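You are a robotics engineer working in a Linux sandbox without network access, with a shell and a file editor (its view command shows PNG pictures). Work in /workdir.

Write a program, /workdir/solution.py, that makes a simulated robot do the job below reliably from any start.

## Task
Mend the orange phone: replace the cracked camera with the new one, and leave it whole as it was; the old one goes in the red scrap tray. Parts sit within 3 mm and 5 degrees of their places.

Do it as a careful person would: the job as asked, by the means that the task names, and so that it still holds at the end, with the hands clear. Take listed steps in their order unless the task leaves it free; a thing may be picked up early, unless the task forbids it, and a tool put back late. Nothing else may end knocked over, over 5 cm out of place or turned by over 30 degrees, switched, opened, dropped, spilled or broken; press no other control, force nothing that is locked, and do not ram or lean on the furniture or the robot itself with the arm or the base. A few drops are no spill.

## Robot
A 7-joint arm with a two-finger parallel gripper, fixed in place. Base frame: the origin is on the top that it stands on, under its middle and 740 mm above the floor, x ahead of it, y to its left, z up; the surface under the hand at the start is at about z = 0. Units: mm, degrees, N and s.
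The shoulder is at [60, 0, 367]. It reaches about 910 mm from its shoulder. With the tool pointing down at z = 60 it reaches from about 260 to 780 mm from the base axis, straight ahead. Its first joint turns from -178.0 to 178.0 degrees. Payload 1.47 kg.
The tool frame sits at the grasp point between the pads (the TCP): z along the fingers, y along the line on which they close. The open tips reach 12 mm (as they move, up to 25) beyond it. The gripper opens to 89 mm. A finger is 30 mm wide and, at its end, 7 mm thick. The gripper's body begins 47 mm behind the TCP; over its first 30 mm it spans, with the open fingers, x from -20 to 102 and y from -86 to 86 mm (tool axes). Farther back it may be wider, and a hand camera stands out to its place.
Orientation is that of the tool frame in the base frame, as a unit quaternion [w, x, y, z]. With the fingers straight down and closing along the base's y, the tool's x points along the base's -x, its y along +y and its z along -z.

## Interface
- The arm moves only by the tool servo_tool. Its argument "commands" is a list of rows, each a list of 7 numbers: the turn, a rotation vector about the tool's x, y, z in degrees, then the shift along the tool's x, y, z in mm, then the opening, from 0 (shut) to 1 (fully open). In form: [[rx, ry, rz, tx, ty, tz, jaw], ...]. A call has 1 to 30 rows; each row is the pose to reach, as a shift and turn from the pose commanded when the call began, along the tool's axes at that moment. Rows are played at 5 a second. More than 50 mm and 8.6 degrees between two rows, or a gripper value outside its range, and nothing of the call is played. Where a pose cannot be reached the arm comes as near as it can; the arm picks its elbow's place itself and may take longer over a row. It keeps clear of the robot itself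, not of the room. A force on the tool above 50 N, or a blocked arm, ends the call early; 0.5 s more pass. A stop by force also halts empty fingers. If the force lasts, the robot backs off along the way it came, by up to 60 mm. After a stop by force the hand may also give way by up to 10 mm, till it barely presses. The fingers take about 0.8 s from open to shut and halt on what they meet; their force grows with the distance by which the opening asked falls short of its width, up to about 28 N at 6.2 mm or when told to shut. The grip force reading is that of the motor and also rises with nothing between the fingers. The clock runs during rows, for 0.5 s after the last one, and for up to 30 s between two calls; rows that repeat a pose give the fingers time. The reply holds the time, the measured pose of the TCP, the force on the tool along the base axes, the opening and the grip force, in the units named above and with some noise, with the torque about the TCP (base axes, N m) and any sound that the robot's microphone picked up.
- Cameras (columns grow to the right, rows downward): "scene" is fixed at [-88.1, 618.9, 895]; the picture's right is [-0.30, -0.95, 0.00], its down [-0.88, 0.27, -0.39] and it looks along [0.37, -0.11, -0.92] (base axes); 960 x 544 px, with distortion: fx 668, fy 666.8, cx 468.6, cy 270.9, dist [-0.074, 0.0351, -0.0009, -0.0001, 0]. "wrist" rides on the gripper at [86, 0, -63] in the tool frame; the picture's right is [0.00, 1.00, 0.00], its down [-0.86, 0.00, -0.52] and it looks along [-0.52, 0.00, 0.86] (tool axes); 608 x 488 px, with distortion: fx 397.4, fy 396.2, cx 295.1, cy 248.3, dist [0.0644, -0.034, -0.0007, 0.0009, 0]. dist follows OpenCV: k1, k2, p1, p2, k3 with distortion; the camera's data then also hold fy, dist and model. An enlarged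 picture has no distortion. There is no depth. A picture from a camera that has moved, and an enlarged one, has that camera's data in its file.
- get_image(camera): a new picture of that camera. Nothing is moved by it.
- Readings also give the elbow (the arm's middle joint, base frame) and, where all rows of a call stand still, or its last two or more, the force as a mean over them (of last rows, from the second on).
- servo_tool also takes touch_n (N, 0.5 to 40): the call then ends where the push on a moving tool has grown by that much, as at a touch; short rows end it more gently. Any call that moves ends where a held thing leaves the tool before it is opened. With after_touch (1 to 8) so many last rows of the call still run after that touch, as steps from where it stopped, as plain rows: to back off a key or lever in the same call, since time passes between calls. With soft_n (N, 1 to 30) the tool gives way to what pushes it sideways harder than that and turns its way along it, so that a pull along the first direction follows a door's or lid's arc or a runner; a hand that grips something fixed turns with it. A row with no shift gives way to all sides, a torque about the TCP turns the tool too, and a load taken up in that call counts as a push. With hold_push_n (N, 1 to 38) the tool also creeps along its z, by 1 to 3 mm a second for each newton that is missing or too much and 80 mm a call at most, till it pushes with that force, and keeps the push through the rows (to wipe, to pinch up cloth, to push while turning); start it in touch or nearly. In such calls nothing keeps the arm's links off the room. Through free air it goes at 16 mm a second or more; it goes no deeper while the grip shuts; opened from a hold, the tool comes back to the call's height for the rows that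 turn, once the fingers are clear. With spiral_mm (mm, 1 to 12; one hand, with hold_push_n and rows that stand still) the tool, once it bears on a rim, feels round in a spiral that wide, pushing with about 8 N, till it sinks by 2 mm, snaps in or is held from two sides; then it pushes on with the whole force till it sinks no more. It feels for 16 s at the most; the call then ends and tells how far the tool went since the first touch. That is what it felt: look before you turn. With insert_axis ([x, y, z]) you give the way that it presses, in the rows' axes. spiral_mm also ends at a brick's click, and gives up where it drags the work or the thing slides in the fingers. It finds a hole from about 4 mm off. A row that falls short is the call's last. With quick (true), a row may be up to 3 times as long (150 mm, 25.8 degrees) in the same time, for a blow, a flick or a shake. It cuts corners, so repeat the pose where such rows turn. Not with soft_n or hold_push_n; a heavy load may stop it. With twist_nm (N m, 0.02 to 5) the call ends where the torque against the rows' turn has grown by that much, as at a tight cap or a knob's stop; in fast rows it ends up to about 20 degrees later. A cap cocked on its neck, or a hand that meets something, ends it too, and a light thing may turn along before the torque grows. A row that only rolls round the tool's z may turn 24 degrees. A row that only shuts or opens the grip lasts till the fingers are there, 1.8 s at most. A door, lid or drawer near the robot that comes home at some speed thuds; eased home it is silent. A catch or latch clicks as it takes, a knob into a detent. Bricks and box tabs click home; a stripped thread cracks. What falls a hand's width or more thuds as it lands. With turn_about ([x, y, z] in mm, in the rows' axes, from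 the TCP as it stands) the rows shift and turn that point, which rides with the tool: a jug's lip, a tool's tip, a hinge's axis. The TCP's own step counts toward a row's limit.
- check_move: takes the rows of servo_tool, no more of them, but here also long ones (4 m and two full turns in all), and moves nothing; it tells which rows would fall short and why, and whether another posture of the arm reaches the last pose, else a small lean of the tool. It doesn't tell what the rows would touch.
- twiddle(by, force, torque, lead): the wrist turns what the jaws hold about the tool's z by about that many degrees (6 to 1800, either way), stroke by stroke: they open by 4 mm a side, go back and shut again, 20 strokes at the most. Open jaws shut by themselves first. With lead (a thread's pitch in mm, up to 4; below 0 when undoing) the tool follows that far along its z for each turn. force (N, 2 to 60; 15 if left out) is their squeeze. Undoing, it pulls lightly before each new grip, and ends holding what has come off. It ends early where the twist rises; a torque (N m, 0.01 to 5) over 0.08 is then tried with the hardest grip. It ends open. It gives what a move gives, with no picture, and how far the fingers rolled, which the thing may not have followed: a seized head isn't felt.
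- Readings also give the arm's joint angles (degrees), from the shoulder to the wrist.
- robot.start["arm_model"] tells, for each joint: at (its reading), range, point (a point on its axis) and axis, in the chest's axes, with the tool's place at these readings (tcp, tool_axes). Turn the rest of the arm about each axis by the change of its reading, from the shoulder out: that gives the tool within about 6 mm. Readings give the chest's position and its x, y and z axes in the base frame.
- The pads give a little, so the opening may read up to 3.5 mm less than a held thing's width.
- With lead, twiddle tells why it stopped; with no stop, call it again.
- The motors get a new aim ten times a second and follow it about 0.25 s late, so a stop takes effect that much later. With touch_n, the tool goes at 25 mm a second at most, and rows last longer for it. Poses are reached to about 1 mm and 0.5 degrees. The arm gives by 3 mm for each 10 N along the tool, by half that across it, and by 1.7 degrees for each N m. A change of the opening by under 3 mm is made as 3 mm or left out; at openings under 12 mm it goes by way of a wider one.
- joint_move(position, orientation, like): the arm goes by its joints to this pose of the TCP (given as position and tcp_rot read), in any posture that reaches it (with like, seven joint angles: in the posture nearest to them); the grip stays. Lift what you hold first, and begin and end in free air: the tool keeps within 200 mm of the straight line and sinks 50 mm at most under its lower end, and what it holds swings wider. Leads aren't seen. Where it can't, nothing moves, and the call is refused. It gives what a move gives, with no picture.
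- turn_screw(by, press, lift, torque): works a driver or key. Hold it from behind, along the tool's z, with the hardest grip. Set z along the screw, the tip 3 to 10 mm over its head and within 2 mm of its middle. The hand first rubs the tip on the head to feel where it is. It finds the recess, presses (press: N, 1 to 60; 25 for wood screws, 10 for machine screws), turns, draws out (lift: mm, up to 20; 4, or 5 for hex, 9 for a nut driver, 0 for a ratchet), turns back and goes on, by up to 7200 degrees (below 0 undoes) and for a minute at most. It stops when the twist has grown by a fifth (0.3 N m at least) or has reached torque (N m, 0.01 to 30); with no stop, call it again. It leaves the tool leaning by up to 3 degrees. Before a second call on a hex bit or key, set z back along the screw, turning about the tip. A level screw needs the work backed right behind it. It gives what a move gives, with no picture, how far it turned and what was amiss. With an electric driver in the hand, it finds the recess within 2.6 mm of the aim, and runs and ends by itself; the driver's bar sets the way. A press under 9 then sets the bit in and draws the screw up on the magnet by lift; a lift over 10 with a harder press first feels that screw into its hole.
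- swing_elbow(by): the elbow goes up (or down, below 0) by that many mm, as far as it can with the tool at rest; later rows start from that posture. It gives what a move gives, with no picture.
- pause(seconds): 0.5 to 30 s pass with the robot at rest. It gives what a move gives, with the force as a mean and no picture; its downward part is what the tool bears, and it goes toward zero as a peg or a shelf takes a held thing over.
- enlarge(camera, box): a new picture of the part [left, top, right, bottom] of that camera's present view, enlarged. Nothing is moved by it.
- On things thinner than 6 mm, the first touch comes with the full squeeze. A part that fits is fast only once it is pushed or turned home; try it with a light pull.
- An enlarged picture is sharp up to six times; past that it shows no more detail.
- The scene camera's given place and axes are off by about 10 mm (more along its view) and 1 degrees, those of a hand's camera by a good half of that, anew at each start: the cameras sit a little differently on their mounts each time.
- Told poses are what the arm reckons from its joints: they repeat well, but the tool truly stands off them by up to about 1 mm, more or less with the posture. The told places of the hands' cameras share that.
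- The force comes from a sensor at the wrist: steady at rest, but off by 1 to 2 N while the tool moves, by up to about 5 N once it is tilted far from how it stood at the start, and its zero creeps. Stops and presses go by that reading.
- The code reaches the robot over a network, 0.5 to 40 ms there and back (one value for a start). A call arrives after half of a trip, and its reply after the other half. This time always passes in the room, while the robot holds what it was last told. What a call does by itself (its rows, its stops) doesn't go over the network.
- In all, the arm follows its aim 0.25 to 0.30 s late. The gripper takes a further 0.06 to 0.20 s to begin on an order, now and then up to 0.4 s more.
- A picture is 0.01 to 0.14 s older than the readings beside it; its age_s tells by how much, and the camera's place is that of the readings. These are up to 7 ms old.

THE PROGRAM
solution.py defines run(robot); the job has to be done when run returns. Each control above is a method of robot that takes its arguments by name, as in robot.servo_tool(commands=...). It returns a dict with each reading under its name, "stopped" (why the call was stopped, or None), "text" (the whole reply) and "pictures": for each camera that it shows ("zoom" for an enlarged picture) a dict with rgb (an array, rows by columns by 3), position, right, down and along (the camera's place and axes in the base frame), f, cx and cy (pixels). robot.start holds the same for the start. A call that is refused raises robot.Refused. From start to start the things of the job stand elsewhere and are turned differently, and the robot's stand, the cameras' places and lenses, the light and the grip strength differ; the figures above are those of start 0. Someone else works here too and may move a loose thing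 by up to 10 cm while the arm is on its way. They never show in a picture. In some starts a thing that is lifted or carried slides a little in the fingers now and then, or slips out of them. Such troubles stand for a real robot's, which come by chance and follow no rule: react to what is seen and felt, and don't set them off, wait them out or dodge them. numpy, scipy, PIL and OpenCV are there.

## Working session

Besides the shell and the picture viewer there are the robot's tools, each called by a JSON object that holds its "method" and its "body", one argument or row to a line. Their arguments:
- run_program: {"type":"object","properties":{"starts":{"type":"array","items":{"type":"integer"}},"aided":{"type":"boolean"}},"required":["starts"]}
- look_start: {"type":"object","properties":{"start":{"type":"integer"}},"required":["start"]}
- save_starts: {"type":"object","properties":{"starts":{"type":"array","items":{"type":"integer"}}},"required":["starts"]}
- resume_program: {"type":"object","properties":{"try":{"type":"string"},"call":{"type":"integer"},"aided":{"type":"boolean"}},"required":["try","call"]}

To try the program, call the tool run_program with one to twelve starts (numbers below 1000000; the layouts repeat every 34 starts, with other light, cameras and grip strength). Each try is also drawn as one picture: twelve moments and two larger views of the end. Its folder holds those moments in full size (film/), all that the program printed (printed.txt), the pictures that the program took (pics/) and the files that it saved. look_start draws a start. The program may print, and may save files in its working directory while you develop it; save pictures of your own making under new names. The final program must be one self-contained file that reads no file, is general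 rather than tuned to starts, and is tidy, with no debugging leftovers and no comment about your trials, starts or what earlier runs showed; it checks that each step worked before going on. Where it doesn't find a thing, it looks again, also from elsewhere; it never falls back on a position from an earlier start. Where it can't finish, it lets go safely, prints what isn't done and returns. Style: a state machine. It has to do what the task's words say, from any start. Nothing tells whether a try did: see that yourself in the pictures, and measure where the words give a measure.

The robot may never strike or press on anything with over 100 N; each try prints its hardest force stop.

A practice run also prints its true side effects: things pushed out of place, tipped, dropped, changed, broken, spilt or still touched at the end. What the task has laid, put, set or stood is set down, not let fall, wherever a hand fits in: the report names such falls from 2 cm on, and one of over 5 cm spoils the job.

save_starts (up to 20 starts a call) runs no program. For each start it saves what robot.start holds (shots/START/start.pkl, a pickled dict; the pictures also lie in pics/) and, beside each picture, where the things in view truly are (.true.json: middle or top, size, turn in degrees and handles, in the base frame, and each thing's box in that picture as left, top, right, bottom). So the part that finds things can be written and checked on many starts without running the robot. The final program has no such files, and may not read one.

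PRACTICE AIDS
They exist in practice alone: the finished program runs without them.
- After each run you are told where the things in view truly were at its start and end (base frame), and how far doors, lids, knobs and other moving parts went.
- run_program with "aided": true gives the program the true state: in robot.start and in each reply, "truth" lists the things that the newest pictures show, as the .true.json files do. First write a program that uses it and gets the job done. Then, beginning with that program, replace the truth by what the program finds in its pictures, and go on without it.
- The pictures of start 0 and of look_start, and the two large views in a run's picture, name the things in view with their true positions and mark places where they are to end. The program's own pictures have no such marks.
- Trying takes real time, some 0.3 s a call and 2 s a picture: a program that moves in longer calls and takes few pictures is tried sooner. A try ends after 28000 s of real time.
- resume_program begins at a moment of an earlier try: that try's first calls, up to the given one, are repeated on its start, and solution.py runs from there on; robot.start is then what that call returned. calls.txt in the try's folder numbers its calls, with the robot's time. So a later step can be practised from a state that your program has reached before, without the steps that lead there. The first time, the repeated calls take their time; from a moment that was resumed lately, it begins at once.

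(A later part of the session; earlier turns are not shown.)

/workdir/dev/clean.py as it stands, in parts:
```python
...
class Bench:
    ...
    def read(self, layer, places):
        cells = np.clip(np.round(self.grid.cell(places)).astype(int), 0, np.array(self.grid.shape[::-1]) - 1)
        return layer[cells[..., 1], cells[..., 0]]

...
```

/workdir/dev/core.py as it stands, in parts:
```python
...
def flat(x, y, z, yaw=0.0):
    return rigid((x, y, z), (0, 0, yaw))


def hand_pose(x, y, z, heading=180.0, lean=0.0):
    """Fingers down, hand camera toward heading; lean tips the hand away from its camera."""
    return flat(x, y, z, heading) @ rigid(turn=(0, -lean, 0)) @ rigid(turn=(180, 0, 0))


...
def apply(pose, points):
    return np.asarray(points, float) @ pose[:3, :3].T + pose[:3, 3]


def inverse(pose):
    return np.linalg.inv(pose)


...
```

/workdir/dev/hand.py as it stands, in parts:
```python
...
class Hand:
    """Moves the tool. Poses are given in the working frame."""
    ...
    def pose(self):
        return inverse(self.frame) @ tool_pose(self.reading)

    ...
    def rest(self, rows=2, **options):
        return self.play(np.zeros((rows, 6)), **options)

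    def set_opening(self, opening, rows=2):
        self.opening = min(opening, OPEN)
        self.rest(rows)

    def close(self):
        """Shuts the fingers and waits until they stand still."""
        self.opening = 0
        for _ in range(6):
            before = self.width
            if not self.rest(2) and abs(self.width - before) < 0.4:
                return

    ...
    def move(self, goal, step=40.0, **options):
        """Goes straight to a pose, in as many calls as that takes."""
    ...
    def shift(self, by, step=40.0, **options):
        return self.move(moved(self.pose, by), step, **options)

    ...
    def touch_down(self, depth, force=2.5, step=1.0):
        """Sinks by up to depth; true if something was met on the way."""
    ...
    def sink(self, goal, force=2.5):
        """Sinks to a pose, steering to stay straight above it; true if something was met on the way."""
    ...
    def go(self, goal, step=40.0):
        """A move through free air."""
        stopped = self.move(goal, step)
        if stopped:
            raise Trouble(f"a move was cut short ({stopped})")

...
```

{"method": "resume_program", "body": {
  "try": "033_start13",
  "call": 458,
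  "aided": true
}}

```text
start 13: the program crashed; ended at 620 s after 13 calls; force stops 0; side effects: none; picture: runs/037_start13/film.png
truly, at the start (base frame, mm): opened chassis middle [354.0, -594.0, 23.0], turned 135.0 degrees; rear shell middle [354.0, -594.0, 30.0], turned 135.0 degrees; new camera middle [283.0, -583.0, 7.0], turned 157.0 degrees; bumper case middle [354.0, -594.0, 31.0], turned 135.0 degrees; red scrap tray top [450.0, -500.0, 4.0], turned 123.0 degrees; scrap tray middle [450.0, -500.0, 8.0], turned 123.0 degrees; round cell middle [103.0, -293.0, 35.0], turned 135.0 degrees; round cell middle [73.0, -264.0, 35.0], turned -125.0 degrees; round cell middle [43.0, -234.0, 35.0], turned -25.0 degrees; repair leaflet middle [159.0, -733.0, 133.0], turned 142.0 degrees
truly, at the end (base frame, mm): opened chassis middle [354.0, -594.0, 23.0], turned 135.0 degrees; rear shell middle [354.0, -594.0, 30.0], turned 136.0 degrees; bumper case middle [286.0, -525.0, 8.0], turned -47.0 degrees; cracked camera middle [457.0, -495.0, 6.0], turned 135.0 degrees; red scrap tray top [450.0, -501.0, 4.0], turned 123.0 degrees; scrap tray middle [450.0, -501.0, 8.0], turned 123.0 degrees; repair leaflet middle [159.0, -733.0, 133.0], turned 142.0 degrees; round cell middle [66.0, -330.0, 35.0], turned -175.0 degrees; round cell middle [103.0, -293.0, 35.0], turned 135.0 degrees; contact plate middle [2.0, -380.0, 19.0], turned 137.0 degrees; round cell middle [36.0, -301.0, 35.0], turned -75.0 degrees; round cell middle [73.0, -264.0, 35.0], turned -125.0 degrees
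Traceback (most recent call last):
  File "solution.py", line 611, in run
    h.shift((0,0,8),2); h.go(hand_pose(c[0],c[1],z1+50),5); h.go(hand_pose(0,0,z1+50),20); c1,t1=case(); w0=h.width
                                                            ~~~~^^^^^^^^^^^^^^^^^^^^^^^^^
  File "solution.py", line 570, in go
    raise Trouble(f"a move was cut short ({stopped})")
<run_path>.Trouble: a move was cut short (stopped in row 11: the held thing left the tool; the commanded pose is now the measured one)
```

View /workdir/runs/037_start13/film.png

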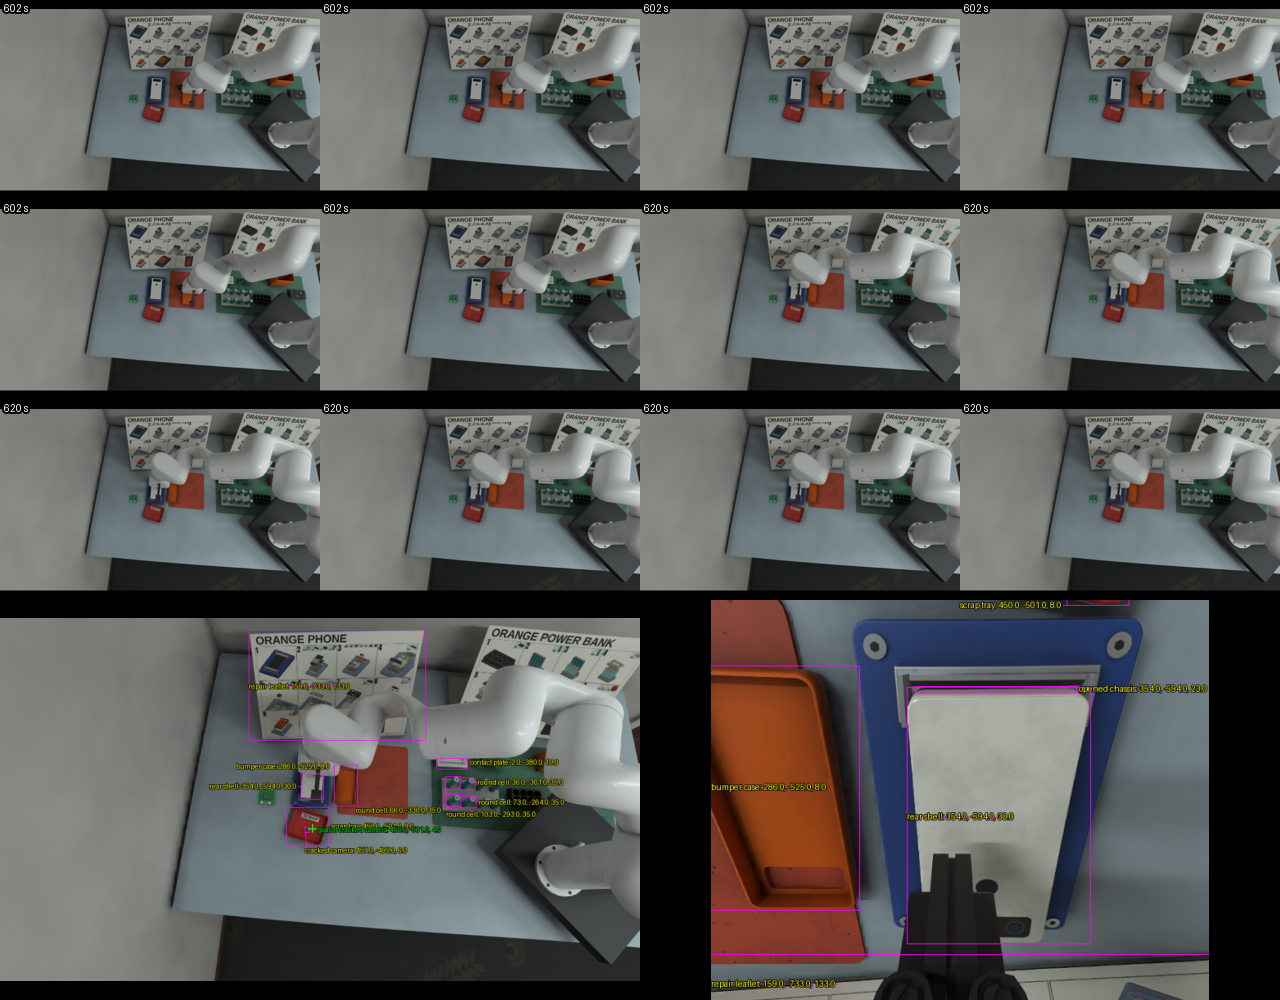

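```bash
cd /workdir; tail -14 runs/037_start13/calls.txt | cut -c1-220; cat runs/037_start13/printed.txt | head
```

```text
458 603.0 s servo_tool
459 603.7 s servo_tool
460 603.8 s get_image
461 604.5 s servo_tool
462 605.7 s servo_tool
463 606.8 s servo_tool
464 608.0 s servo_tool
465 609.1 s servo_tool
466 610.3 s servo_tool
467 611.8 s servo_tool
468 612.8 s servo_tool
469 614.5 s servo_tool
470 617.2 s servo_tool
471 619.8 s servo_tool
Traceback (most recent call last):
  File "solution.py", line 611, in run
    h.shift((0,0,8),2); h.go(hand_pose(c[0],c[1],z1+50),5); h.go(hand_pose(0,0,z1+50),20); c1,t1=case(); w0=h.width
                                                            ~~~~^^^^^^^^^^^^^^^^^^^^^^^^^
  File "solution.py", line 570, in go
    raise Trouble(f"a move was cut short ({stopped})")
```

```bash
cd /workdir; cat > dev/e3.py <<'EOF'

np.set_printoptions(suppress=True,linewidth=170,precision=1)
def run(robot):
    h=Hand(robot); h.frame=flat(354,-594,0,225); h.opening=72; h.rest(1)
    def case():
        r=robot.get_image(camera='wrist'); t=[t for t in r['truth'] if t['name']=='bumper case'][0]
        return apply(inverse(h.frame),t['centre']),t['tilt']
    def grab(z):
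        c,_=case()
        h.opening=72; h.go(hand_pose(c[0],c[1],42),10); h.sink(hand_pose(c[0],c[1],z),3); h.close(); return c
    for z,step in ((27.3,.5),(25,.5),(27.3,1),(25,1),(29,1),(26,1),(27.3,2),(25,2),(28,2),(26,2)):
        c=grab(z); z1=h.height
        h.shift((0,0,8),2); h.go(hand_pose(c[0],c[1],z1+50),5); log=[]
        for v in (-140,-100,-60,-30,0):
            s=h.move(hand_pose(0,v,z1+50),20); log.append('%.1f%s'%(h.width,'!' if s else ''))
            if s: print(log,s,h.pose[:3,3],case()); return
        c1,t1=case(); w0=h.width
        hold=h.height-c1[2]-5.5
        for k in range(2):
            s=h.shift((0,0,-8),step); log.append('%.1f:%.1f%s'%(h.height,h.width,'!' if s else ''))
        h.close(); c2,t2=case(); print(z,step,w0,'hold %.1f'%hold,c1[2],*log,h.width,'hold %.1f'%(h.height-c2[2]-5.5),c2-h.pose[:3,3],t2)
        if h.width<55: break
        h.shift((0,0,5),2); h.go(hand_pose(-6,-180,h.height),20); h.go(hand_pose(-6,-180,35),10); h.touch_down(15,3); w=h.width; h.set_opening(72,3); h.shift((0,0,15),5)
        if w<55: print('squashed at release',w)
EOF
cat dev/core.py dev/vis.py dev/hand.py dev/e3.py > solution.py
```

```text
(no output)
```

{"method": "resume_program", "body": {
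  "try": "033_start13",
  "call": 458,
  "aided": true
}}

```text
start 13: the program ran to its end; ended at 717 s after 77 calls; force stops 0; side effects: mend case is still touched; picture: runs/038_start13/film.png
truly, at the start (base frame, mm): opened chassis middle [354.0, -594.0, 23.0], turned 135.0 degrees; rear shell middle [354.0, -594.0, 30.0], turned 135.0 degrees; new camera middle [283.0, -583.0, 7.0], turned 157.0 degrees; bumper case middle [354.0, -594.0, 31.0], turned 135.0 degrees; red scrap tray top [450.0, -500.0, 4.0], turned 123.0 degrees; scrap tray middle [450.0, -500.0, 8.0], turned 123.0 degrees; round cell middle [103.0, -293.0, 35.0], turned 135.0 degrees; round cell middle [73.0, -264.0, 35.0], turned -125.0 degrees; round cell middle [43.0, -234.0, 35.0], turned -25.0 degrees; repair leaflet middle [159.0, -733.0, 133.0], turned 142.0 degrees
truly, at the end (base frame, mm): opened chassis middle [354.0, -594.0, 23.0], turned 135.0 degrees; rear shell middle [354.0, -594.0, 30.0], turned 136.0 degrees; bumper case middle [354.0, -593.0, 40.0], turned 135.0 degrees; cracked camera middle [457.0, -495.0, 6.0], turned 135.0 degrees; red scrap tray top [450.0, -501.0, 4.0], turned 123.0 degrees; scrap tray middle [450.0, -501.0, 8.0], turned 123.0 degrees; repair leaflet middle [159.0, -733.0, 133.0], turned 142.0 degrees; round cell middle [66.0, -330.0, 35.0], turned -175.0 degrees; round cell middle [103.0, -293.0, 35.0], turned 135.0 degrees; contact plate middle [2.0, -380.0, 19.0], turned 137.0 degrees; round cell middle [36.0, -301.0, 35.0], turned -75.0 degrees; round cell middle [73.0, -264.0, 35.0], turned -125.0 degrees
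27.3 0.5 29.7 hold 16.8 58.0 29.7 29.7 29.7 29.7 29.7 72.7:61.6 64.5:61.6 61.6 hold 13.0 [ -0.4  -0.6 -18.5] 1
25 0.5 29.7 hold 13.2 58.0 29.7 29.7 29.7 29.7 29.7 68.8:87.9 61.1:61.6 61.6 hold 9.2 [  1.   -0.6 -14.7] 0
27.3 1 29.7 hold 19.8 54.0 29.7 29.7 29.7 29.7 29.7 71.3:30.0 66.4:30.0 30.0 hold 20.9 [ -0.4  -1.1 -26.4] 1
```

```bash
cd /workdir; for s in 13 12; do echo == $s; grep -n -A22 "^pick_up bumper" runs/033_start$s/log.txt | cut -c1-200 | head -30; done; grep -c . runs/033_start13/log.txt; grep -A2 "^seat" runs/033_start13/log.txt | cut -c1-170
```

```text
== 13
142:pick_up bumper case call 456 t 599.3
143-    refit 459 [  -6.1 -179.9   13.     0.    -0.    -0.1] share 0.70 moved [ 0.8 -0.3  0.   0.  -0.   0. ] truth [  -6.3 -180.4    8. ] top 13.0 yaw 0.2 tilt 0
144-     # 468 {} [  -5.7 -179.5   31. ] F [-0.3 -0.2  1.1] w 39.2  stopped in row 2: the held thing left the tool
145-    grip 470 tool [  -6.2 -179.1   31.2] head -180 w 30.0 hold [-0.1 -0.8 18.2]
146-seat bumper case call 471 t 618.6
147-    refit 477 [-3.8  1.  47.   0.1 -0.7  0. ] share 0.83 moved [-2.7  0.  -2.3 -0.  -0.4 -0.3] truth [-2.6  0.7 41. ] top 47.0 yaw 0.2 tilt 0
148-     # 484 {'touch_n': 2.5} [ 1.9  1.3 67.7] F [ 0.  -0.4  0.4] w 31.1  stopped in row 3: touch
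149-     # 485 {'hold_push_n': 6, 'spiral_mm': 3} [ 1.6  0.6 59.2] F [-1.2  0.9  4.8] w 31.1  stopped in row 3: it sank and bears again, or is held from two sides
150-    insert 486 home [ 1.8  0.7 56.8] -179.1 at [ 1.6  0.6 59.2] -179.0 True
151-     # 487 {'hold_push_n': 8, 'soft_n': 2} [ 1.6  0.5 59. ] F [-1.6  1.6  6.4] w 31.1  
152-     # 488 {'hold_push_n': 14, 'soft_n': 2} [ 1.6  0.5 58.9] F [-1.8  2.4 12.2] w 31.1  
153-     # 489 {'hold_push_n': 20, 'soft_n': 2} [ 1.6  0.3 58.9] F [-1.6  2.6 17.8] w 31.1  
154-     # 490 {'hold_push_n': 26, 'soft_n': 2} [ 1.7  0.3 58.8] F [-1.2  2.1 23.5] w 31.1  
155-     # 491 {'hold_push_n': 32, 'soft_n': 2} [ 1.6  0.2 58.8] F [-0.9  1.8 29.5] w 31.1  
156-     # 492 {'hold_push_n': 38, 'soft_n': 2} [ 1.6  0.2 58.7] F [-1.6  2.1 36.2] w 31.1  
157-    release 504 [-0.8  0.4 38.7  0.   0.   0.4]
158-press_from_above bumper case call 504 t 672.6
159-     # 507 {'touch_n': 2.5} [-0.9  1.2 67.1] F [-0.1 -0.2  0.5] w 31.9  stopped in row 5: touch
160-check_seat bumper case call 508 t 678.7
161-    refit 511 [-5.7  0.3 36.5 -0.   1.2  0.1] share 0.19 moved [-4.5 -0.7  0.  -0.   1.2 -0.4] truth [-2.6  0.7 58. ] top 63.0 yaw 0.2 tilt 0
162-!! 511 the bumper case does not sit right
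163-recover bumper case call 511 t 681.0
164-    survey 518 tray None
== 12
125:pick_up bumper case call 384 t 498.0
126-    refit 387 [  -9.6 -120.    13.    -0.    -0.     0. ] share 0.75 moved [-1.1 -0.1 -0.  -0.  -0.  -0. ] truth [  -9.3 -119.8    8. ] top 13.0 yaw 0.0 tilt 0
127-    grip 396 tool [  -9.6 -119.6   30.1] head 180 w 29.5 hold [ 0.  -0.3 17.1]
128-seat bumper case call 397 t 514.0
129-    refit 403 [-0.1  1.  56.2 -0.2  0.3  0.1] share 0.91 moved [ 0.5  0.7  4.3  0.   0.2 -0.4] truth [-0.2  1.1 51. ] top 57.0 yaw 0.0 tilt 0
130-     # 409 {'touch_n': 2.5} [-0.2  0.3 50.4] F [-0.2 -0.2  0.9] w 61.6  stopped in row 3: touch
131-    insert 409 home [-0.5  0.1 49.2] -179.4 at [-0.2  0.3 50.4] -179.5 True
132-     # 410 {'hold_push_n': 8, 'soft_n': 2} [-0.3  0.4 50.3] F [-2.6 -1.   7. ] w 61.6  
133-     # 411 {'hold_push_n': 14, 'soft_n': 2} [-0.4  0.3 50.2] F [-2.8 -1.1 12.4] w 61.6  
134-     # 412 {'hold_push_n': 20, 'soft_n': 2} [-0.4  0.1 50.1] F [-3.  -1.  18.1] w 61.6  
135-     # 413 {'hold_push_n': 26, 'soft_n': 2} [-0.3  0.1 49.6] F [-3.7 -1.2 24. ] w 61.6  
136-     # 414 {'hold_push_n': 32, 'soft_n': 2} [-0.7 -0.2 48.3] F [-3.9 -1.7 29.5] w 61.6 snap 
137-    release 424 [-0.6  0.  35.3  0.   0.   0.4]
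138-check_seat bumper case call 424 t 551.3
139-    refit 427 [-1.4  0.  36.5  0.  -0.4  0.5] share 0.98 moved [-1.  -0.   0.3  0.  -0.4 -0. ] truth [-0.2 -0.3 31. ] top 37.0 yaw 0.0 tilt 0
140-    survey 432 tray [-57.5 213.7  15.8   0.   -0.   31.4]
141-final_check bumper case call 432 t 559.0
142-    inspect_camera 438 [-56.7 195.    9.8] -> [-55.7 195.9   6.6   0.    0.   76.5] up truth [-56.  195.5   6. ] top 9.0 yaw -14.0 tilt 0
143-    refit 442 [-1.2  0.3 36.9  0.  -1.   0.5] share 0.89 moved [ 0.2  0.3  0.7  0.  -1.   0.1] truth [-0.2 -0.3 31. ] top 37.0 yaw 0.0 tilt 0
175
seat new camera call 267 t 359.4
    refit 272 [47.8 13.3 45.5  0.2  0.1 -0.6] share 0.74 moved [ 0.6 -1.4 -0.   0.4  0.  -0.7] truth [47.6 14.3 45. ] top 47.0 yaw -179.8 tilt 0
     # 280 {'touch_n': 2.5} [48.1 21.3 53. ] F [-1.5 -2.  -0.1] w 12.9  stopped in row 3: touch
--
seat lens bracket call 317 t 423.6
    refit 322 [47.5 -1.2 46.9  0.3  0.7 -0.9] share 0.82 moved [ 0.  -0.5 -0.3  0.   0.6 -0.7] truth [49.  -1.3 45. ] top 48.0 yaw -0.8 tilt 1
     # 329 {'touch_n': 2.5} [47.5 -0.7 53.6] F [ 1.6 -2.4 -0.3] w 47.9  stopped in row 3: touch
--
seat top shield call 363 t 480.5
    refit 368 [36.6 -0.9 49.2 -0.1 -0.1 -0.4] share 0.94 moved [-0.3 -0.6  0.3  0.  -0.1 -0. ] truth [37.7 -1.3 45. ] top 50.0 yaw 0.2 tilt 0
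     # 377 {'touch_n': 2.5} [37.2 -0.2 52.4] F [ 1.1 -1.6 -0.2] w 54.0  stopped in row 3: touch
--
seat rear shell call 416 t 545.5
    refit 421 [-1.1 -1.3 51.4  0.   0.1  0. ] share 0.92 moved [-0.5 -0.6  0.6 -0.   0.  -0.3] truth [ 1.  -1.4 47. ] top 52.0 yaw 0.2 tilt 0
     # 428 {'touch_n': 2.5} [ 0.2 -1.4 58.2] F [-0.4 -0.3  0.3] w 58.0  stopped in row 3: touch
--
seat bumper case call 471 t 618.6
    refit 477 [-3.8  1.  47.   0.1 -0.7  0. ] share 0.83 moved [-2.7  0.  -2.3 -0.  -0.4 -0.3] truth [-2.6  0.7 41. ] top 47.0 yaw 0.2 tilt 0
     # 484 {'touch_n': 2.5} [ 1.9  1.3 67.7] F [ 0.  -0.4  0.4] w 31.1  stopped in row 3: touch
```

```bash
cd /workdir; tail -22 runs/020_start0/solution.py | cut -c1-220; echo ------; tail -22 runs/021_start0/solution.py | cut -c1-220
```

```text
        a.go(a.p+[0,0,P0[2]+up+1-a.p[2]],step=3)
def unload(a,robot):
    for k in range(6):
        r=robot.servo_tool(commands=[[0,0,0,0,0,0,a.jaw]]*6,hold_push_n=1,soft_n=1); a.last=r
        print('  unload',brief(r))
        if np.linalg.norm(r['contact_force'])<2.5: break
    a.p,a.R=a.pos(),a.rot()
def run(robot):
    a=Arm(robot); a.jaw=0
    R=down(180); f=lambda v:np.round(v,1).tolist()
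    P0=np.array([220.7,520.2,48.4]); w=58
    settle(a,P0+[0,0,11],R); r=a.go(a.p-[0,0,15],step=1.5,touch_n=3); print(f(a.pos()-P0))
    print(press(a,robot,P0,soft_n=2,top=36)); unload(a,robot)
    r=a.go(jaw=68/88.8,hold=2); print(brief(r)); a.go([220,520,95],R,jaw=72/88.8)
    x,y=220,325.5
    a.go([x,y,95]); a.go([x,y,32]); settle(a,[x,y,24.2])
    for w in (61.5,60.5,59.5,58,56,52):
        a.go(jaw=72/88.8,hold=2); r=a.go(jaw=w/88.8,hold=3); s=f"ask {w} w={r['width']} g={r['gripper_force']}"
        r=a.go([x,y,40],step=4,hold=4); print(s,'lifted',r['width'],r['gripper_force'],r['stopped'],end=''); truth(r,'bumper case')
        robot.get_image(camera='wrist')
        r=a.go([x,y,22],step=2,touch_n=2); settle(a,[x,y,24.2])
    a.go(jaw=72/88.8,hold=2)
------
        a.go(a.p+[0,0,P0[2]+up+1-a.p[2]],step=3)
def unload(a,robot):
    for k in range(6):
        r=robot.servo_tool(commands=[[0,0,0,0,0,0,a.jaw]]*6,hold_push_n=1,soft_n=1); a.last=r
        print('  unload',brief(r))
        if np.linalg.norm(r['contact_force'])<2.5: break
    a.p,a.R=a.pos(),a.rot()
def run(robot):
    a=Arm(robot); a.jaw=72/88.8
    R=down(180); f=lambda v:np.round(v,1).tolist()
    for w in (59.5,57,54,45):
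        r=robot.get_image(camera='wrist'); t=[t for t in r['truth'] if t['name']=='bumper case'][0]; x,y=t['centre'][:2]
        a.go([x,y,60],down(t['yaw']+270),jaw=74/88.8); settle(a,[x,y,34]); a.go([x,y,24.2],step=2,touch_n=3)
        r=a.go(jaw=w/88.8); out=[(r['width'],r['gripper_force'])]
        for k in range(2):
            r=robot.pause(seconds=0.7); out.append((r['width'],r['gripper_force']))
        out.append('lift')
        for dz in (1.5,2,4,8):
            r=a.go(a.p+[0,0,dz],step=2); out.append((r['width'],r['gripper_force'],(r['stopped'] or '')[17:30]))
        r=robot.get_image(camera='wrist')
        print(w,*out); truth(r,'bumper case')
        r=a.go([a.p[0],a.p[1],20],step=2,touch_n=2); r=a.go(jaw=74/88.8,hold=2); a.go([x,y,70])
```

```bash
cd /workdir; cat > dev/e3.py <<'EOF'

np.set_printoptions(suppress=True,linewidth=170,precision=1)
def run(robot):
    h=Hand(robot); h.frame=flat(354,-594,0,225); h.opening=72; h.rest(1); log=[]
    def case():
        r=robot.get_image(camera='wrist'); t=[t for t in r['truth'] if t['name']=='bumper case'][0]
        return apply(inverse(h.frame),t['centre']),t['tilt']
    def note(tag,s=None):
        c,t=case(); d=c-h.pose[:3,3]
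        log.append('%s w%.1f g%.1f h%.1f v%.1f t%d%s |'%(tag,h.width,h.reading['gripper_force'],-d[2]-5.5,d[1],t,'!' if s else '')); return c
    for ask,z in ((44,25.5),(40,26),(36,26.5),(44,25.5),(40,26),(36,26.5),(48,25),(48,25)):
        c,_=case(); log.clear()
        h.opening=72; h.go(hand_pose(c[0],c[1],42),10); h.sink(hand_pose(c[0],c[1],z),3)
        h.opening=ask; s=h.rest(5); s=h.rest(5) or s; note('shut',s); z1=h.height
        s=h.shift((0,0,8),1); c=note('lift',s)
        if c[2]<11: print(ask,*log); h.set_opening(72,3); h.shift((0,0,15),5); continue
        s=h.move(hand_pose(c[0],c[1],z1+50),5); note('up',s)
        s=h.move(hand_pose(0,0,z1+50),10); note('over',s)
        for k in range(4):
            s=h.shift((0,0,-4),1); log.append('%.1f:%.1f%s'%(h.height,h.width,'!' if s else ''))
        note('zone'); h.close(); note('close'); print(ask,*log)
        if h.width<55: break
        h.shift((0,0,5),2); h.go(hand_pose(-6,-180,h.height),20); h.go(hand_pose(-6,-180,35),10); h.touch_down(15,3); w=h.width; h.set_opening(72,3); h.shift((0,0,15),5)
        if w<55: print('squashed at release',w)
EOF
cat dev/core.py dev/vis.py dev/hand.py dev/e3.py > solution.py
```

```text
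(no output)
```

{"method": "resume_program", "body": {
  "try": "033_start13",
  "call": 458,
  "aided": true
}}

```text
start 13: the program ran to its end; ended at 842 s after 174 calls; force stops 0; side effects: mend case is still touched; picture: runs/039_start13/film.png
truly, at the start (base frame, mm): opened chassis middle [354.0, -594.0, 23.0], turned 135.0 degrees; rear shell middle [354.0, -594.0, 30.0], turned 135.0 degrees; new camera middle [283.0, -583.0, 7.0], turned 157.0 degrees; bumper case middle [354.0, -594.0, 31.0], turned 135.0 degrees; red scrap tray top [450.0, -500.0, 4.0], turned 123.0 degrees; scrap tray middle [450.0, -500.0, 8.0], turned 123.0 degrees; round cell middle [103.0, -293.0, 35.0], turned 135.0 degrees; round cell middle [73.0, -264.0, 35.0], turned -125.0 degrees; round cell middle [43.0, -234.0, 35.0], turned -25.0 degrees; repair leaflet middle [159.0, -733.0, 133.0], turned 142.0 degrees
truly, at the end (base frame, mm): opened chassis middle [354.0, -594.0, 23.0], turned 135.0 degrees; rear shell middle [354.0, -594.0, 30.0], turned 136.0 degrees; bumper case middle [339.0, -579.0, 33.0], turned 135.0 degrees; cracked camera middle [457.0, -495.0, 6.0], turned 135.0 degrees; red scrap tray top [450.0, -501.0, 4.0], turned 123.0 degrees; scrap tray middle [450.0, -501.0, 8.0], turned 123.0 degrees; repair leaflet middle [159.0, -733.0, 133.0], turned 142.0 degrees; round cell middle [66.0, -330.0, 35.0], turned -175.0 degrees; round cell middle [103.0, -293.0, 35.0], turned 135.0 degrees; contact plate middle [2.0, -380.0, 19.0], turned 137.0 degrees; round cell middle [36.0, -301.0, 35.0], turned -75.0 degrees; round cell middle [73.0, -264.0, 35.0], turned -125.0 degrees
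44 shut w45.1 g2.6 h13.4 v-0.4 t0 | lift w44.8 g2.2 h14.0 v-0.7 t0 | up w44.8 g2.1 h13.5 v-0.8 t0 | over w44.8 g2.2 h13.0 v-0.7 t1 | 72.2:44.8 68.3:60.8 64.2:61.6 60.1:61.6 zone w61.6 g28.1 h10.6 v-1.5 t0 | close w61.6 g27.6 h10.7 v-0.8 t0 |
40 shut w41.2 g4.0 h13.3 v-1.2 t0 | lift w40.9 g2.7 h13.9 v-0.6 t0 | up w40.9 g3.0 h13.5 v-1.1 t0 | over w40.9 g3.0 h13.8 v-0.1 t0 | 73.3:40.9 69.6:75.3 65.6:61.6 61.1:61.6 zone w61.6 g28.2 h9.6 v-0.8 t0 | close w61.6 g27.9 h9.6 v-0.8 t0 |
36 shut w37.5 g5.4 h15.2 v-0.4 t0 | lift w37.5 g4.5 h15.4 v-1.0 t0 | up w37.5 g4.2 h15.2 v-0.8 t1 | over w37.5 g4.4 h15.3 v-0.4 t0 | 75.2:37.5 71.3:63.6 67.4:61.6 63.4:61.6 zone w61.6 g28.2 h11.9 v-0.4 t0 | close w61.6 g28.4 h12.0 v-0.5 t0 |
44 shut w44.8 g2.1 h12.5 v-0.9 t0 | lift w44.5 g1.6 h13.1 v-0.9 t0 | up w44.5 g1.8 h13.0 v-0.7 t1 | over w44.5 g2.0 h12.3 v-0.1 t1 | 72.4:44.5 68.5:59.6 63.7:61.6 60.3:61.6 zone w61.6 g27.8 h9.8 v0.1 t1 | close w61.6 g28.6 h10.0 v0.0 t1 |
40 shut w41.2 g3.0 h14.8 v-1.3 t0 | lift w40.9 g2.3 h15.0 v-1.3 t0 | up w40.9 g3.1 h15.4 v-1.3 t0 | over w40.9 g2.8 h15.4 v-1.0 t0 | 74.4:40.9 70.8:66.1 66.1:61.6 62.3:61.6 zone w61.6 g27.7 h11.8 v-0.4 t0 | close w61.6 g27.3 h12.0 v-0.5 t0 |
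36 shut w37.5 g5.2 h14.8 v-0.8 t0 | lift w37.5 g4.6 h14.7 v-1.0 t0 | up w37.5 g4.6 h15.3 v-0.8 t1 | over w35.6 g0.1 h37.1 v-7.9 t12! | 73.4:35.6 70.5:35.6 69.8:36.1 69.1:36.4 zone w36.4 g1.4 h23.6 v-11.3 t2 | close w0.0 g20.1 h31.6 v-25.9 t16 |
```

```bash
cd /workdir; for s in 1 8 12; do grep "^pick_up bumper" runs/033_start$s/log.txt; done; grep "^pick_up bumper" runs/032_start17/log.txt
cat > dev/e3.py <<'EOF'

np.set_printoptions(suppress=True,linewidth=170,precision=1)
def run(robot):
    h=Hand(robot); h.opening=72; h.rest(1); log=[]
    r=robot.get_image(camera='scene'); t=[t for t in r['truth'] if t['name'] in('rear shell','opened chassis')][0]
    h.frame=flat(*t['centre'][:2],0,t['yaw']+90)
    def case():
        r=robot.get_image(camera='wrist'); t=[t for t in r['truth'] if t['name']=='bumper case'][0]
        return apply(inverse(h.frame),t['centre']),t['tilt']
    def note(tag,s=None):
        c,t=case(); d=c-h.pose[:3,3]
        log.append('%s w%.1f g%.1f h%.1f u%.1f t%d%s |'%(tag,h.width,h.reading['gripper_force'],-d[2]-5.5,d[0],t,'!' if s else '')); return c
    home,_=case()
    for ask,z in ((42,25.5),(0,27))*6:
        c,_=case(); log.clear()
        h.opening=72; h.go(hand_pose(c[0],c[1],42),10); h.sink(hand_pose(c[0],c[1],z),3)
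        h.opening=ask; s=h.rest(5); s=h.rest(5) or s; z1=h.height
        s=h.shift((0,0,8),2); c=note('lift',s)
        if c[2]<11: print(ask,*log); h.set_opening(72,3); h.shift((0,0,15),5); continue
        s=h.move(hand_pose(c[0],c[1],z1+48),5)
        s=h.move(hand_pose(0,0,z1+48),20) or s; note('over',s)
        if s: print(ask,*log,s[:30],h.pose[:3,3]); break
        s=h.shift((0,0,-13),1); log.append('%.1f:%.1f%s'%(h.height,h.width,'!' if s else ''))
        h.close(); note('close'); print(ask,*log)
        if h.width<55: break
        h.shift((0,0,5),2); h.go(hand_pose(*home[:2],h.height),20); h.go(hand_pose(*home[:2],35),10); h.touch_down(15,3); w=h.width; h.set_opening(72,3); h.shift((0,0,15),5)
        if w<55: print('squashed at release',w)
EOF
cat dev/core.py dev/vis.py dev/hand.py dev/e3.py > solution.py
```

```text
pick_up bumper case call 377 t 501.7
pick_up bumper case call 476 t 649.1
pick_up bumper case call 384 t 498.0
pick_up bumper case call 472 t 666.0
```

{"method": "resume_program", "body": {
  "try": "033_start12",
  "call": 386,
  "aided": true
}}

```text
start 12: the program ran to its end; ended at 629 s after 94 calls; force stops 0; side effects: mend case is still touched; picture: runs/040_start12/film.png
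truly, at the start (base frame, mm): opened chassis middle [594.0, 212.0, 23.0], turned -135.0 degrees; rear shell middle [594.0, 212.0, 30.0], turned -135.0 degrees; new camera middle [659.0, 271.0, 2.0], turned -11.0 degrees; bumper case middle [594.0, 212.0, 31.0], turned -135.0 degrees; red scrap tray top [702.0, 405.0, 4.0], turned -104.0 degrees; contact plate middle [380.0, -139.0, 19.0], turned -133.0 degrees; round cell middle [330.0, -76.0, 35.0], turned -85.0 degrees; round cell middle [300.0, -105.0, 35.0], turned 15.0 degrees; repair leaflet middle [731.0, -38.0, 133.0], turned -140.0 degrees; round cell middle [293.0, -39.0, 35.0], turned -135.0 degrees; round cell middle [271.0, -135.0, 35.0], turned 115.0 degrees; round cell middle [264.0, -69.0, 35.0], turned -35.0 degrees; charger board middle [298.0, -221.0, 19.0], turned -137.0 degrees; round cell middle [241.0, -165.0, 35.0], turned -145.0 degrees; round cell middle [234.0, -98.0, 35.0], turned 65.0 degrees; round cell middle [204.0, -128.0, 35.0], turned 165.0 degrees
truly, at the end (base frame, mm): opened chassis middle [594.0, 212.0, 23.0], turned -135.0 degrees; customer board middle [620.0, 186.0, 26.0], turned -135.0 degrees; lower board middle [560.0, 246.0, 26.0], turned -135.0 degrees; fitted battery middle [587.0, 220.0, 28.0], turned -135.0 degrees; top shield middle [620.0, 186.0, 29.0], turned -135.0 degrees; speaker box middle [560.0, 246.0, 29.0], turned -135.0 degrees; rear shell middle [588.0, 203.0, 34.0], turned -136.0 degrees; bumper case middle [585.0, 200.0, 39.0], turned -135.0 degrees; cracked camera middle [693.0, 390.0, 6.0], turned -149.0 degrees; red scrap tray top [704.0, 404.0, 4.0], turned -104.0 degrees; scrap tray middle [704.0, 404.0, 8.0], turned -104.0 degrees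; repair leaflet middle [731.0, -38.0, 133.0], turned -140.0 degrees; round cell middle [330.0, -76.0, 35.0], turned -85.0 degrees; round cell middle [293.0, -39.0, 35.0], turned -135.0 degrees; contact plate middle [380.0, -139.0, 19.0], turned -133.0 degrees; round cell middle [300.0, -105.0, 35.0], turned 15.0 degrees
42 lift w42.8 g1.7 h13.4 u-0.9 t0 | over w42.8 g1.6 h13.6 u-0.3 t0 | 61.2:61.6 close w61.6 g27.4 h9.9 u-0.3 t0 |
0 lift w29.2 g27.7 h14.9 u-0.6 t0 | over w29.2 g27.8 h15.4 u-0.6 t0 | 62.7:61.6 close w61.6 g28.1 h10.5 u-0.4 t0 |
42 lift w42.5 g1.5 h14.5 u-0.4 t0 | over w42.5 g1.8 h14.1 u-0.6 t0 | 62.8:61.6 close w61.6 g27.9 h11.1 u-0.5 t0 |
0 lift w29.5 g26.0 h16.3 u-0.3 t0 | over w29.5 g25.6 h15.7 u0.1 t1 | 74.3:6.8! close w0.0 g22.9 h34.3 u0.5 t21 |
```

```bash
cd /workdir
python3 - <<'EOF'
s=open('dev/e3.py').read()
s=s.replace("((42,25.5),(0,27))*6","((44,25),(47,24.6))*8")
s=s.replace("s=h.shift((0,0,-13),1); log.append('%.1f:%.1f%s'%(h.height,h.width,'!' if s else ''))","s=h.shift((0,0,-10),1); log.append('%.1f:%.1f%s'%(h.height,h.width,'!' if s else ''))")
s=s.replace("h.close(); note('close'); print(ask,*log)","h.close(); note('close'); print(ask,*log[(0 if len(log[0])>40 or '!' in ''.join(log) else 1):])")
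s=s.replace("%s w%.1f g%.1f h%.1f u%.1f t%d%s |'%(tag,","w%.1f g%.1f h%.1f u%.1f t%d%s |'%(")
open('dev/e3.py','w').write(s)
EOF
cat dev/core.py dev/vis.py dev/hand.py dev/e3.py > solution.py
```

```text
(no output)
```

{"method": "resume_program", "body": {
  "try": "033_start12",
  "call": 386,
  "aided": true
}}

```text
start 12: the program ran to its end; ended at 1009 s after 371 calls; force stops 0; side effects: none; picture: runs/041_start12/film.png
truly, at the start (base frame, mm): opened chassis middle [594.0, 212.0, 23.0], turned -135.0 degrees; rear shell middle [594.0, 212.0, 30.0], turned -135.0 degrees; new camera middle [659.0, 271.0, 2.0], turned -11.0 degrees; bumper case middle [594.0, 212.0, 31.0], turned -135.0 degrees; red scrap tray top [702.0, 405.0, 4.0], turned -104.0 degrees; contact plate middle [380.0, -139.0, 19.0], turned -133.0 degrees; round cell middle [330.0, -76.0, 35.0], turned -85.0 degrees; round cell middle [300.0, -105.0, 35.0], turned 15.0 degrees; repair leaflet middle [731.0, -38.0, 133.0], turned -140.0 degrees; round cell middle [293.0, -39.0, 35.0], turned -135.0 degrees; round cell middle [271.0, -135.0, 35.0], turned 115.0 degrees; round cell middle [264.0, -69.0, 35.0], turned -35.0 degrees; charger board middle [298.0, -221.0, 19.0], turned -137.0 degrees; round cell middle [241.0, -165.0, 35.0], turned -145.0 degrees; round cell middle [234.0, -98.0, 35.0], turned 65.0 degrees; round cell middle [204.0, -128.0, 35.0], turned 165.0 degrees
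truly, at the end (base frame, mm): opened chassis middle [594.0, 212.0, 23.0], turned -135.0 degrees; rear shell middle [594.0, 212.0, 30.0], turned -135.0 degrees; bumper case middle [503.0, 134.0, 8.0], turned -135.0 degrees; cracked camera middle [693.0, 390.0, 6.0], turned -149.0 degrees; red scrap tray top [704.0, 404.0, 4.0], turned -104.0 degrees; round cell middle [293.0, -39.0, 35.0], turned -135.0 degrees; round cell middle [330.0, -76.0, 35.0], turned -85.0 degrees; repair leaflet middle [731.0, -38.0, 133.0], turned -140.0 degrees; contact plate middle [380.0, -139.0, 19.0], turned -133.0 degrees; round cell middle [264.0, -69.0, 35.0], turned -35.0 degrees; round cell middle [300.0, -105.0, 35.0], turned 15.0 degrees; scrap tray middle [704.0, 404.0, 8.0], turned -104.0 degrees; round cell middle [234.0, -98.0, 35.0], turned 65.0 degrees; round cell middle [271.0, -135.0, 35.0], turned 115.0 degrees; round cell middle [204.0, -128.0, 35.0], turned 165.0 degrees; round cell middle [241.0, -165.0, 35.0], turned -145.0 degrees
44 w44.6 g1.4 h13.0 u0.3 t0 | 63.7:61.6 w61.6 g27.7 h10.4 u0.6 t0 |
47 w47.2 g1.4 h12.4 u-1.1 t0 | 63.3:61.6 w61.6 g28.1 h10.1 u-1.0 t0 |
44 w44.3 g1.5 h12.7 u0.6 t0 | 65.0:61.6 w61.6 g28.3 h10.6 u0.4 t0 |
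47 w47.2 g0.7 h12.5 u-0.2 t1 | 64.2:61.6 w61.6 g27.7 h10.4 u0.5 t1 |
44 w44.3 g1.5 h13.5 u0.4 t0 | 64.3:61.6 w61.6 g27.7 h10.9 u-0.6 t0 |
47 w47.2 g1.0 h13.1 u0.1 t0 | 63.9:61.6 w61.6 g28.3 h10.2 u-0.4 t0 |
44 w44.3 g1.3 h13.3 u-0.4 t1 | 64.8:61.6 w61.6 g27.8 h10.5 u-0.2 t1 |
47 w47.2 g1.5 h19.1 u-0.4 t0 |
44 w44.6 g1.7 h13.1 u0.4 t0 | 63.9:61.6 w61.6 g27.9 h10.5 u0.5 t0 |
47 w47.2 g1.4 h18.8 u-0.4 t0 |
44 w44.6 g1.2 h12.8 u0.6 t0 | 63.8:61.6 w61.6 g28.0 h10.3 u-0.1 t0 |
47 w47.2 g1.6 h12.9 u0.8 t0 | 64.0:61.6 w61.6 g27.9 h10.7 u0.4 t0 |
44 w44.3 g1.4 h13.4 u0.1 t0 | 64.3:61.6 w61.6 g27.8 h10.9 u0.2 t0 |
47 w47.2 g0.8 h12.8 u0.3 t0 | 64.1:61.6 w61.6 g27.7 h10.6 u0.2 t0 |
44 w44.3 g1.5 h13.7 u-0.6 t1 | 63.9:61.6 w61.6 g28.1 h10.5 u-0.6 t1 |
47 w47.2 g0.8 h12.9 u-0.2 t0 | 63.6:61.6 w61.6 g28.9 h10.1 u-0.7 t0 |
```

{"method": "resume_program", "body": {
  "try": "033_start13",
  "call": 458,
  "aided": true
}}

```text
start 13: the program ran to its end; ended at 1131 s after 371 calls; force stops 0; side effects: none; picture: runs/042_start13/film.png
truly, at the start (base frame, mm): opened chassis middle [354.0, -594.0, 23.0], turned 135.0 degrees; rear shell middle [354.0, -594.0, 30.0], turned 135.0 degrees; new camera middle [283.0, -583.0, 7.0], turned 157.0 degrees; bumper case middle [354.0, -594.0, 31.0], turned 135.0 degrees; red scrap tray top [450.0, -500.0, 4.0], turned 123.0 degrees; scrap tray middle [450.0, -500.0, 8.0], turned 123.0 degrees; round cell middle [103.0, -293.0, 35.0], turned 135.0 degrees; round cell middle [73.0, -264.0, 35.0], turned -125.0 degrees; round cell middle [43.0, -234.0, 35.0], turned -25.0 degrees; repair leaflet middle [159.0, -733.0, 133.0], turned 142.0 degrees
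truly, at the end (base frame, mm): rear shell middle [354.0, -594.0, 30.0], turned 136.0 degrees; bumper case middle [232.0, -461.0, 8.0], turned 136.0 degrees; cracked camera middle [457.0, -495.0, 6.0], turned 135.0 degrees; red scrap tray top [450.0, -501.0, 4.0], turned 123.0 degrees; round cell middle [66.0, -330.0, 35.0], turned -175.0 degrees; round cell middle [103.0, -293.0, 35.0], turned 135.0 degrees; scrap tray middle [450.0, -501.0, 8.0], turned 123.0 degrees; contact plate middle [2.0, -380.0, 19.0], turned 137.0 degrees; round cell middle [36.0, -301.0, 35.0], turned -75.0 degrees; round cell middle [73.0, -264.0, 35.0], turned -125.0 degrees; repair leaflet middle [159.0, -733.0, 133.0], turned 142.0 degrees; round cell middle [6.0, -271.0, 35.0], turned 25.0 degrees; round cell middle [43.0, -234.0, 35.0], turned -25.0 degrees; round cell middle [-23.0, -241.0, 35.0], turned 125.0 degrees; round cell middle [14.0, -204.0, 35.0], turned 75.0 degrees; charger board middle [-79.0, -298.0, 19.0], turned 133.0 degrees
44 w44.8 g2.2 h13.2 u-0.5 t0 | 64.9:61.6 w61.6 g28.0 h10.5 u-1.1 t0 |
47 w47.3 g1.6 h13.6 u0.6 t0 | 64.2:61.6 w61.6 g27.5 h11.9 u0.8 t0 |
44 w44.5 g2.1 h12.5 u-0.2 t1 | 65.7:61.6 w61.6 g28.2 h10.3 u-0.0 t1 |
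47 w47.3 g1.3 h14.1 u-0.2 t1 | 64.3:61.6 w61.6 g28.4 h11.8 u-0.0 t1 |
44 w44.5 g1.8 h12.5 u1.0 t0! |
47 w47.6 g0.9 h11.4 u-0.3 t0 | 63.2:61.6 w61.6 g28.3 h9.7 u-0.1 t0 |
44 w44.5 g1.9 h12.4 u-0.1 t0 | 63.2:61.6 w61.6 g27.9 h9.7 u0.2 t0 |
47 w47.3 g0.7 h13.2 u0.1 t0 | 63.9:61.6 w61.6 g28.0 h10.5 u0.1 t0 |
44 w44.5 g1.6 h12.9 u0.1 t0 | 64.7:61.6 w61.6 g27.8 h10.2 u0.1 t0 |
47 w58.5 g25.8 h14.0 u-0.4 t0 | 63.1:61.6 w61.6 g28.2 h13.8 u-0.2 t0 |
44 w44.5 g1.8 h12.8 u-0.1 t0 | 66.5:61.3 w61.6 g28.2 h9.9 u-0.0 t0 |
47 w47.3 g1.9 h12.5 u-0.0 t0 | 63.5:61.6 w61.6 g28.6 h10.0 u-0.2 t0 |
44 w44.5 g1.8 h12.5 u-1.4 t0 | 63.4:61.6 w61.6 g27.9 h9.1 u-1.4 t0 |
47 w47.3 g1.5 h13.8 u-0.0 t0! |
44 w44.8 g1.9 h12.7 u-0.3 t0 | 63.1:61.6 w61.6 g27.7 h9.8 u-0.3 t0 |
47 w47.3 g1.2 h11.9 u-0.6 t0 | 64.5:61.6 w61.6 g27.6 h10.0 u-0.9 t0 |
```

```bash
cd /workdir; for r in 032_start17 033_start1 033_start8 033_start12 033_start13; do echo $r; grep -A4 "^pick_up new camera" runs/$r/log.txt | grep -E "refit|#|grip" | cut -c1-130; grep -E "insert" runs/$r/log.txt | awk '{print}' | sed 's/[][]/ /g' | awk '{printf "%s ", $11-$6} END {print ""}'; done
```

```text
032_start17
    refit 42 [ 81.2 -65.8   4.3   0.    0.   16.8] share 1.00 moved [ 0.2 -0.1 -0.   0.   0.  -0.4] truth [ 80.6 -64.1   2. ] top 
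     # 50 {'touch_n': 3} [ 80.1 -62.2  27.2] F [0.2 0.2 0.5] w 19.2  stopped in row 9: touch
     # 56 {} [ 81.3 -62.9  29.4] F [-0.5 -0.8  1.1] w 0.0  stopped in row 2: the held thing left the tool
    refit 77 [ 74.8 -66.6   3.8  -0.   -0.   22.3] share 1.00 moved [-0.1 -0.6  0.  -0.   0.   0.2] 
     # 79 {'touch_n': 3} [ 76.9 -72.8  27. ] F [-0.2  0.4  0.6] w 19.2  stopped in row 9: touch
    grip 84 tool [ 77.4 -72.2  28. ] head 112 w 12.8 hold [ 6.3 -0.2 21.9]
    refit 108 [ -10.6 -108.9    6.4    0.    -0.     0.1] share 1.00 moved [ 0.5 -0.2 -0.   0.  -0.   0.3] 
     # 110 {'touch_n': 3} [-11.  -98.3  27.6] F [0.1 0.4 0.5] w 19.6  stopped in row 11: touch
    grip 117 tool [-10.4 -97.8  29.4] head 90 w 12.8 hold [-11.1  -0.2  22.7]
    refit 304 [ -62.2 -111.1    5.8    0.    -0.    -0.1] share 1.00 moved [ 0.6 -0.4 -0.   0.  -0.   0.3] truth [ -62.7 -109.2   
     # 306 {'touch_n': 3} [ -62.2 -105.    27.2] F [0.2 0.5 0.1] w 18.8  stopped in row 11: touch
    grip 308 tool [ -61.9 -104.8   28.2] head 90 w 12.8 hold [-6.4 -0.1 21.9]

033_start1
    refit 189 [-124.   -24.6    4.4    0.     0.    17.3] share 1.00 moved [-0.   0.4 -0.   0.  -0.   0.5] truth [-124.8  -24.4   
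     # 194 {'touch_n': 3} [-125.4  -18.9   25.4] F [-0.3  0.3  1. ] w 19.6  stopped in row 3: touch
    grip 197 tool [-126.1  -19.1   26.3] head 108 w 12.9 hold [-6.   0.5 21.8]
1.1 1.3 0.9 0.7 1.4 
033_start8
    refit 191 [-127.5   62.8    4.4    0.    -0.   -10.2] share 1.00 moved [ 0.3  0.3 -0.   0.  -0.   0.7] truth [-128.2   62.6   
     # 196 {'touch_n': 3} [-126.3   68.9   25. ] F [ 0.  -0.1  0.5] w 19.2  stopped in row 3: touch
    grip 199 tool [-126.2   69.    25.9] head 80 w 13.2 hold [-6.3 -0.1 21.8]
    refit 221 [48.1 17.2 34.9  0.   0.  10.4] share 0.93 moved [ 1.   2.7  0.   0.  -0.   0.8] truth [47.3 14.8 30. ] top 33.0 yaw
    grip 229 tool [46.4 23.6 52.8] head 101 w 13.2 hold [-6.5  0.4 17.9]
    refit 235 [48.5 16.3 48.1  1.4 -0.1  0.3] share 0.98 moved [ 0.4  0.8 -0.2  1.4  0.   0.3] truth [48.  12.7 44. ] top 46.0 yaw
    refit 295 [-119.2   -1.7    4.4    0.    -0.    -0.1] share 1.00 moved [ 0.2  0.8 -0.   0.  -0.  -0.1] truth [-120.3   -3.1   
     # 300 {'touch_n': 3} [-118.5    4.7   25.2] F [-0.1 -0.2  0.4] w 19.2  stopped in row 3: touch
    grip 303 tool [-119.     4.6   26.2] head 90 w 12.9 hold [-6.4 -0.1 21.9]
4.3 4.2 4.4 1.7 2.4 1.2 1.3 2.3 
033_start12
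    refit 193 [ 3.7 88.8  4.4  0.   0.  33.9] share 1.00 moved [ 0.2  0.6 -0.   0.  -0.  -0.1] truth [ 4.1 87.3  2. ] top 5.0 yaw 
     # 198 {'touch_n': 3} [ 0.3 93.5 25.6] F [-0.2  0.   0.8] w 19.1  stopped in row 3: touch
    grip 201 tool [ 0.4 93.6 26.6] head 124 w 13.0 hold [-5.8  0.  21.9]
2.3 1.2 0.6 1.5 1.2 
033_start13
     # 53 {'touch_n': 3} [ 43.4 -69.3  25.6] F [-0.2  0.1  0.5] w 25.5  stopped in row 3: touch
    grip 56 tool [ 43.3 -69.2  26.8] head -92 w 13.7 hold [-13.2  -0.2  22.1]
     # 62 {'touch_n': 3} [ -9.7 -96.4  29. ] F [ 0.1 -0.1  0.2] w 13.7  stopped in row 8: touch
    refit 258 [  -8.4 -113.1    6.4    0.     0.     9.8] share 1.00 moved [-0.2  0.3 -0.   0.  -0.  -0.7] truth [  -7.9 -113.9   
     # 263 {'touch_n': 3} [  -9.5 -107.2   26.4] F [ 0.2 -0.3  0.9] w 19.6  stopped in row 3: touch
    grip 266 tool [  -9.4 -107.3   27.3] head 100 w 13.2 hold [-5.9  0.  21.8]
0.5 1.1 2.2 1.7 2.4 
```

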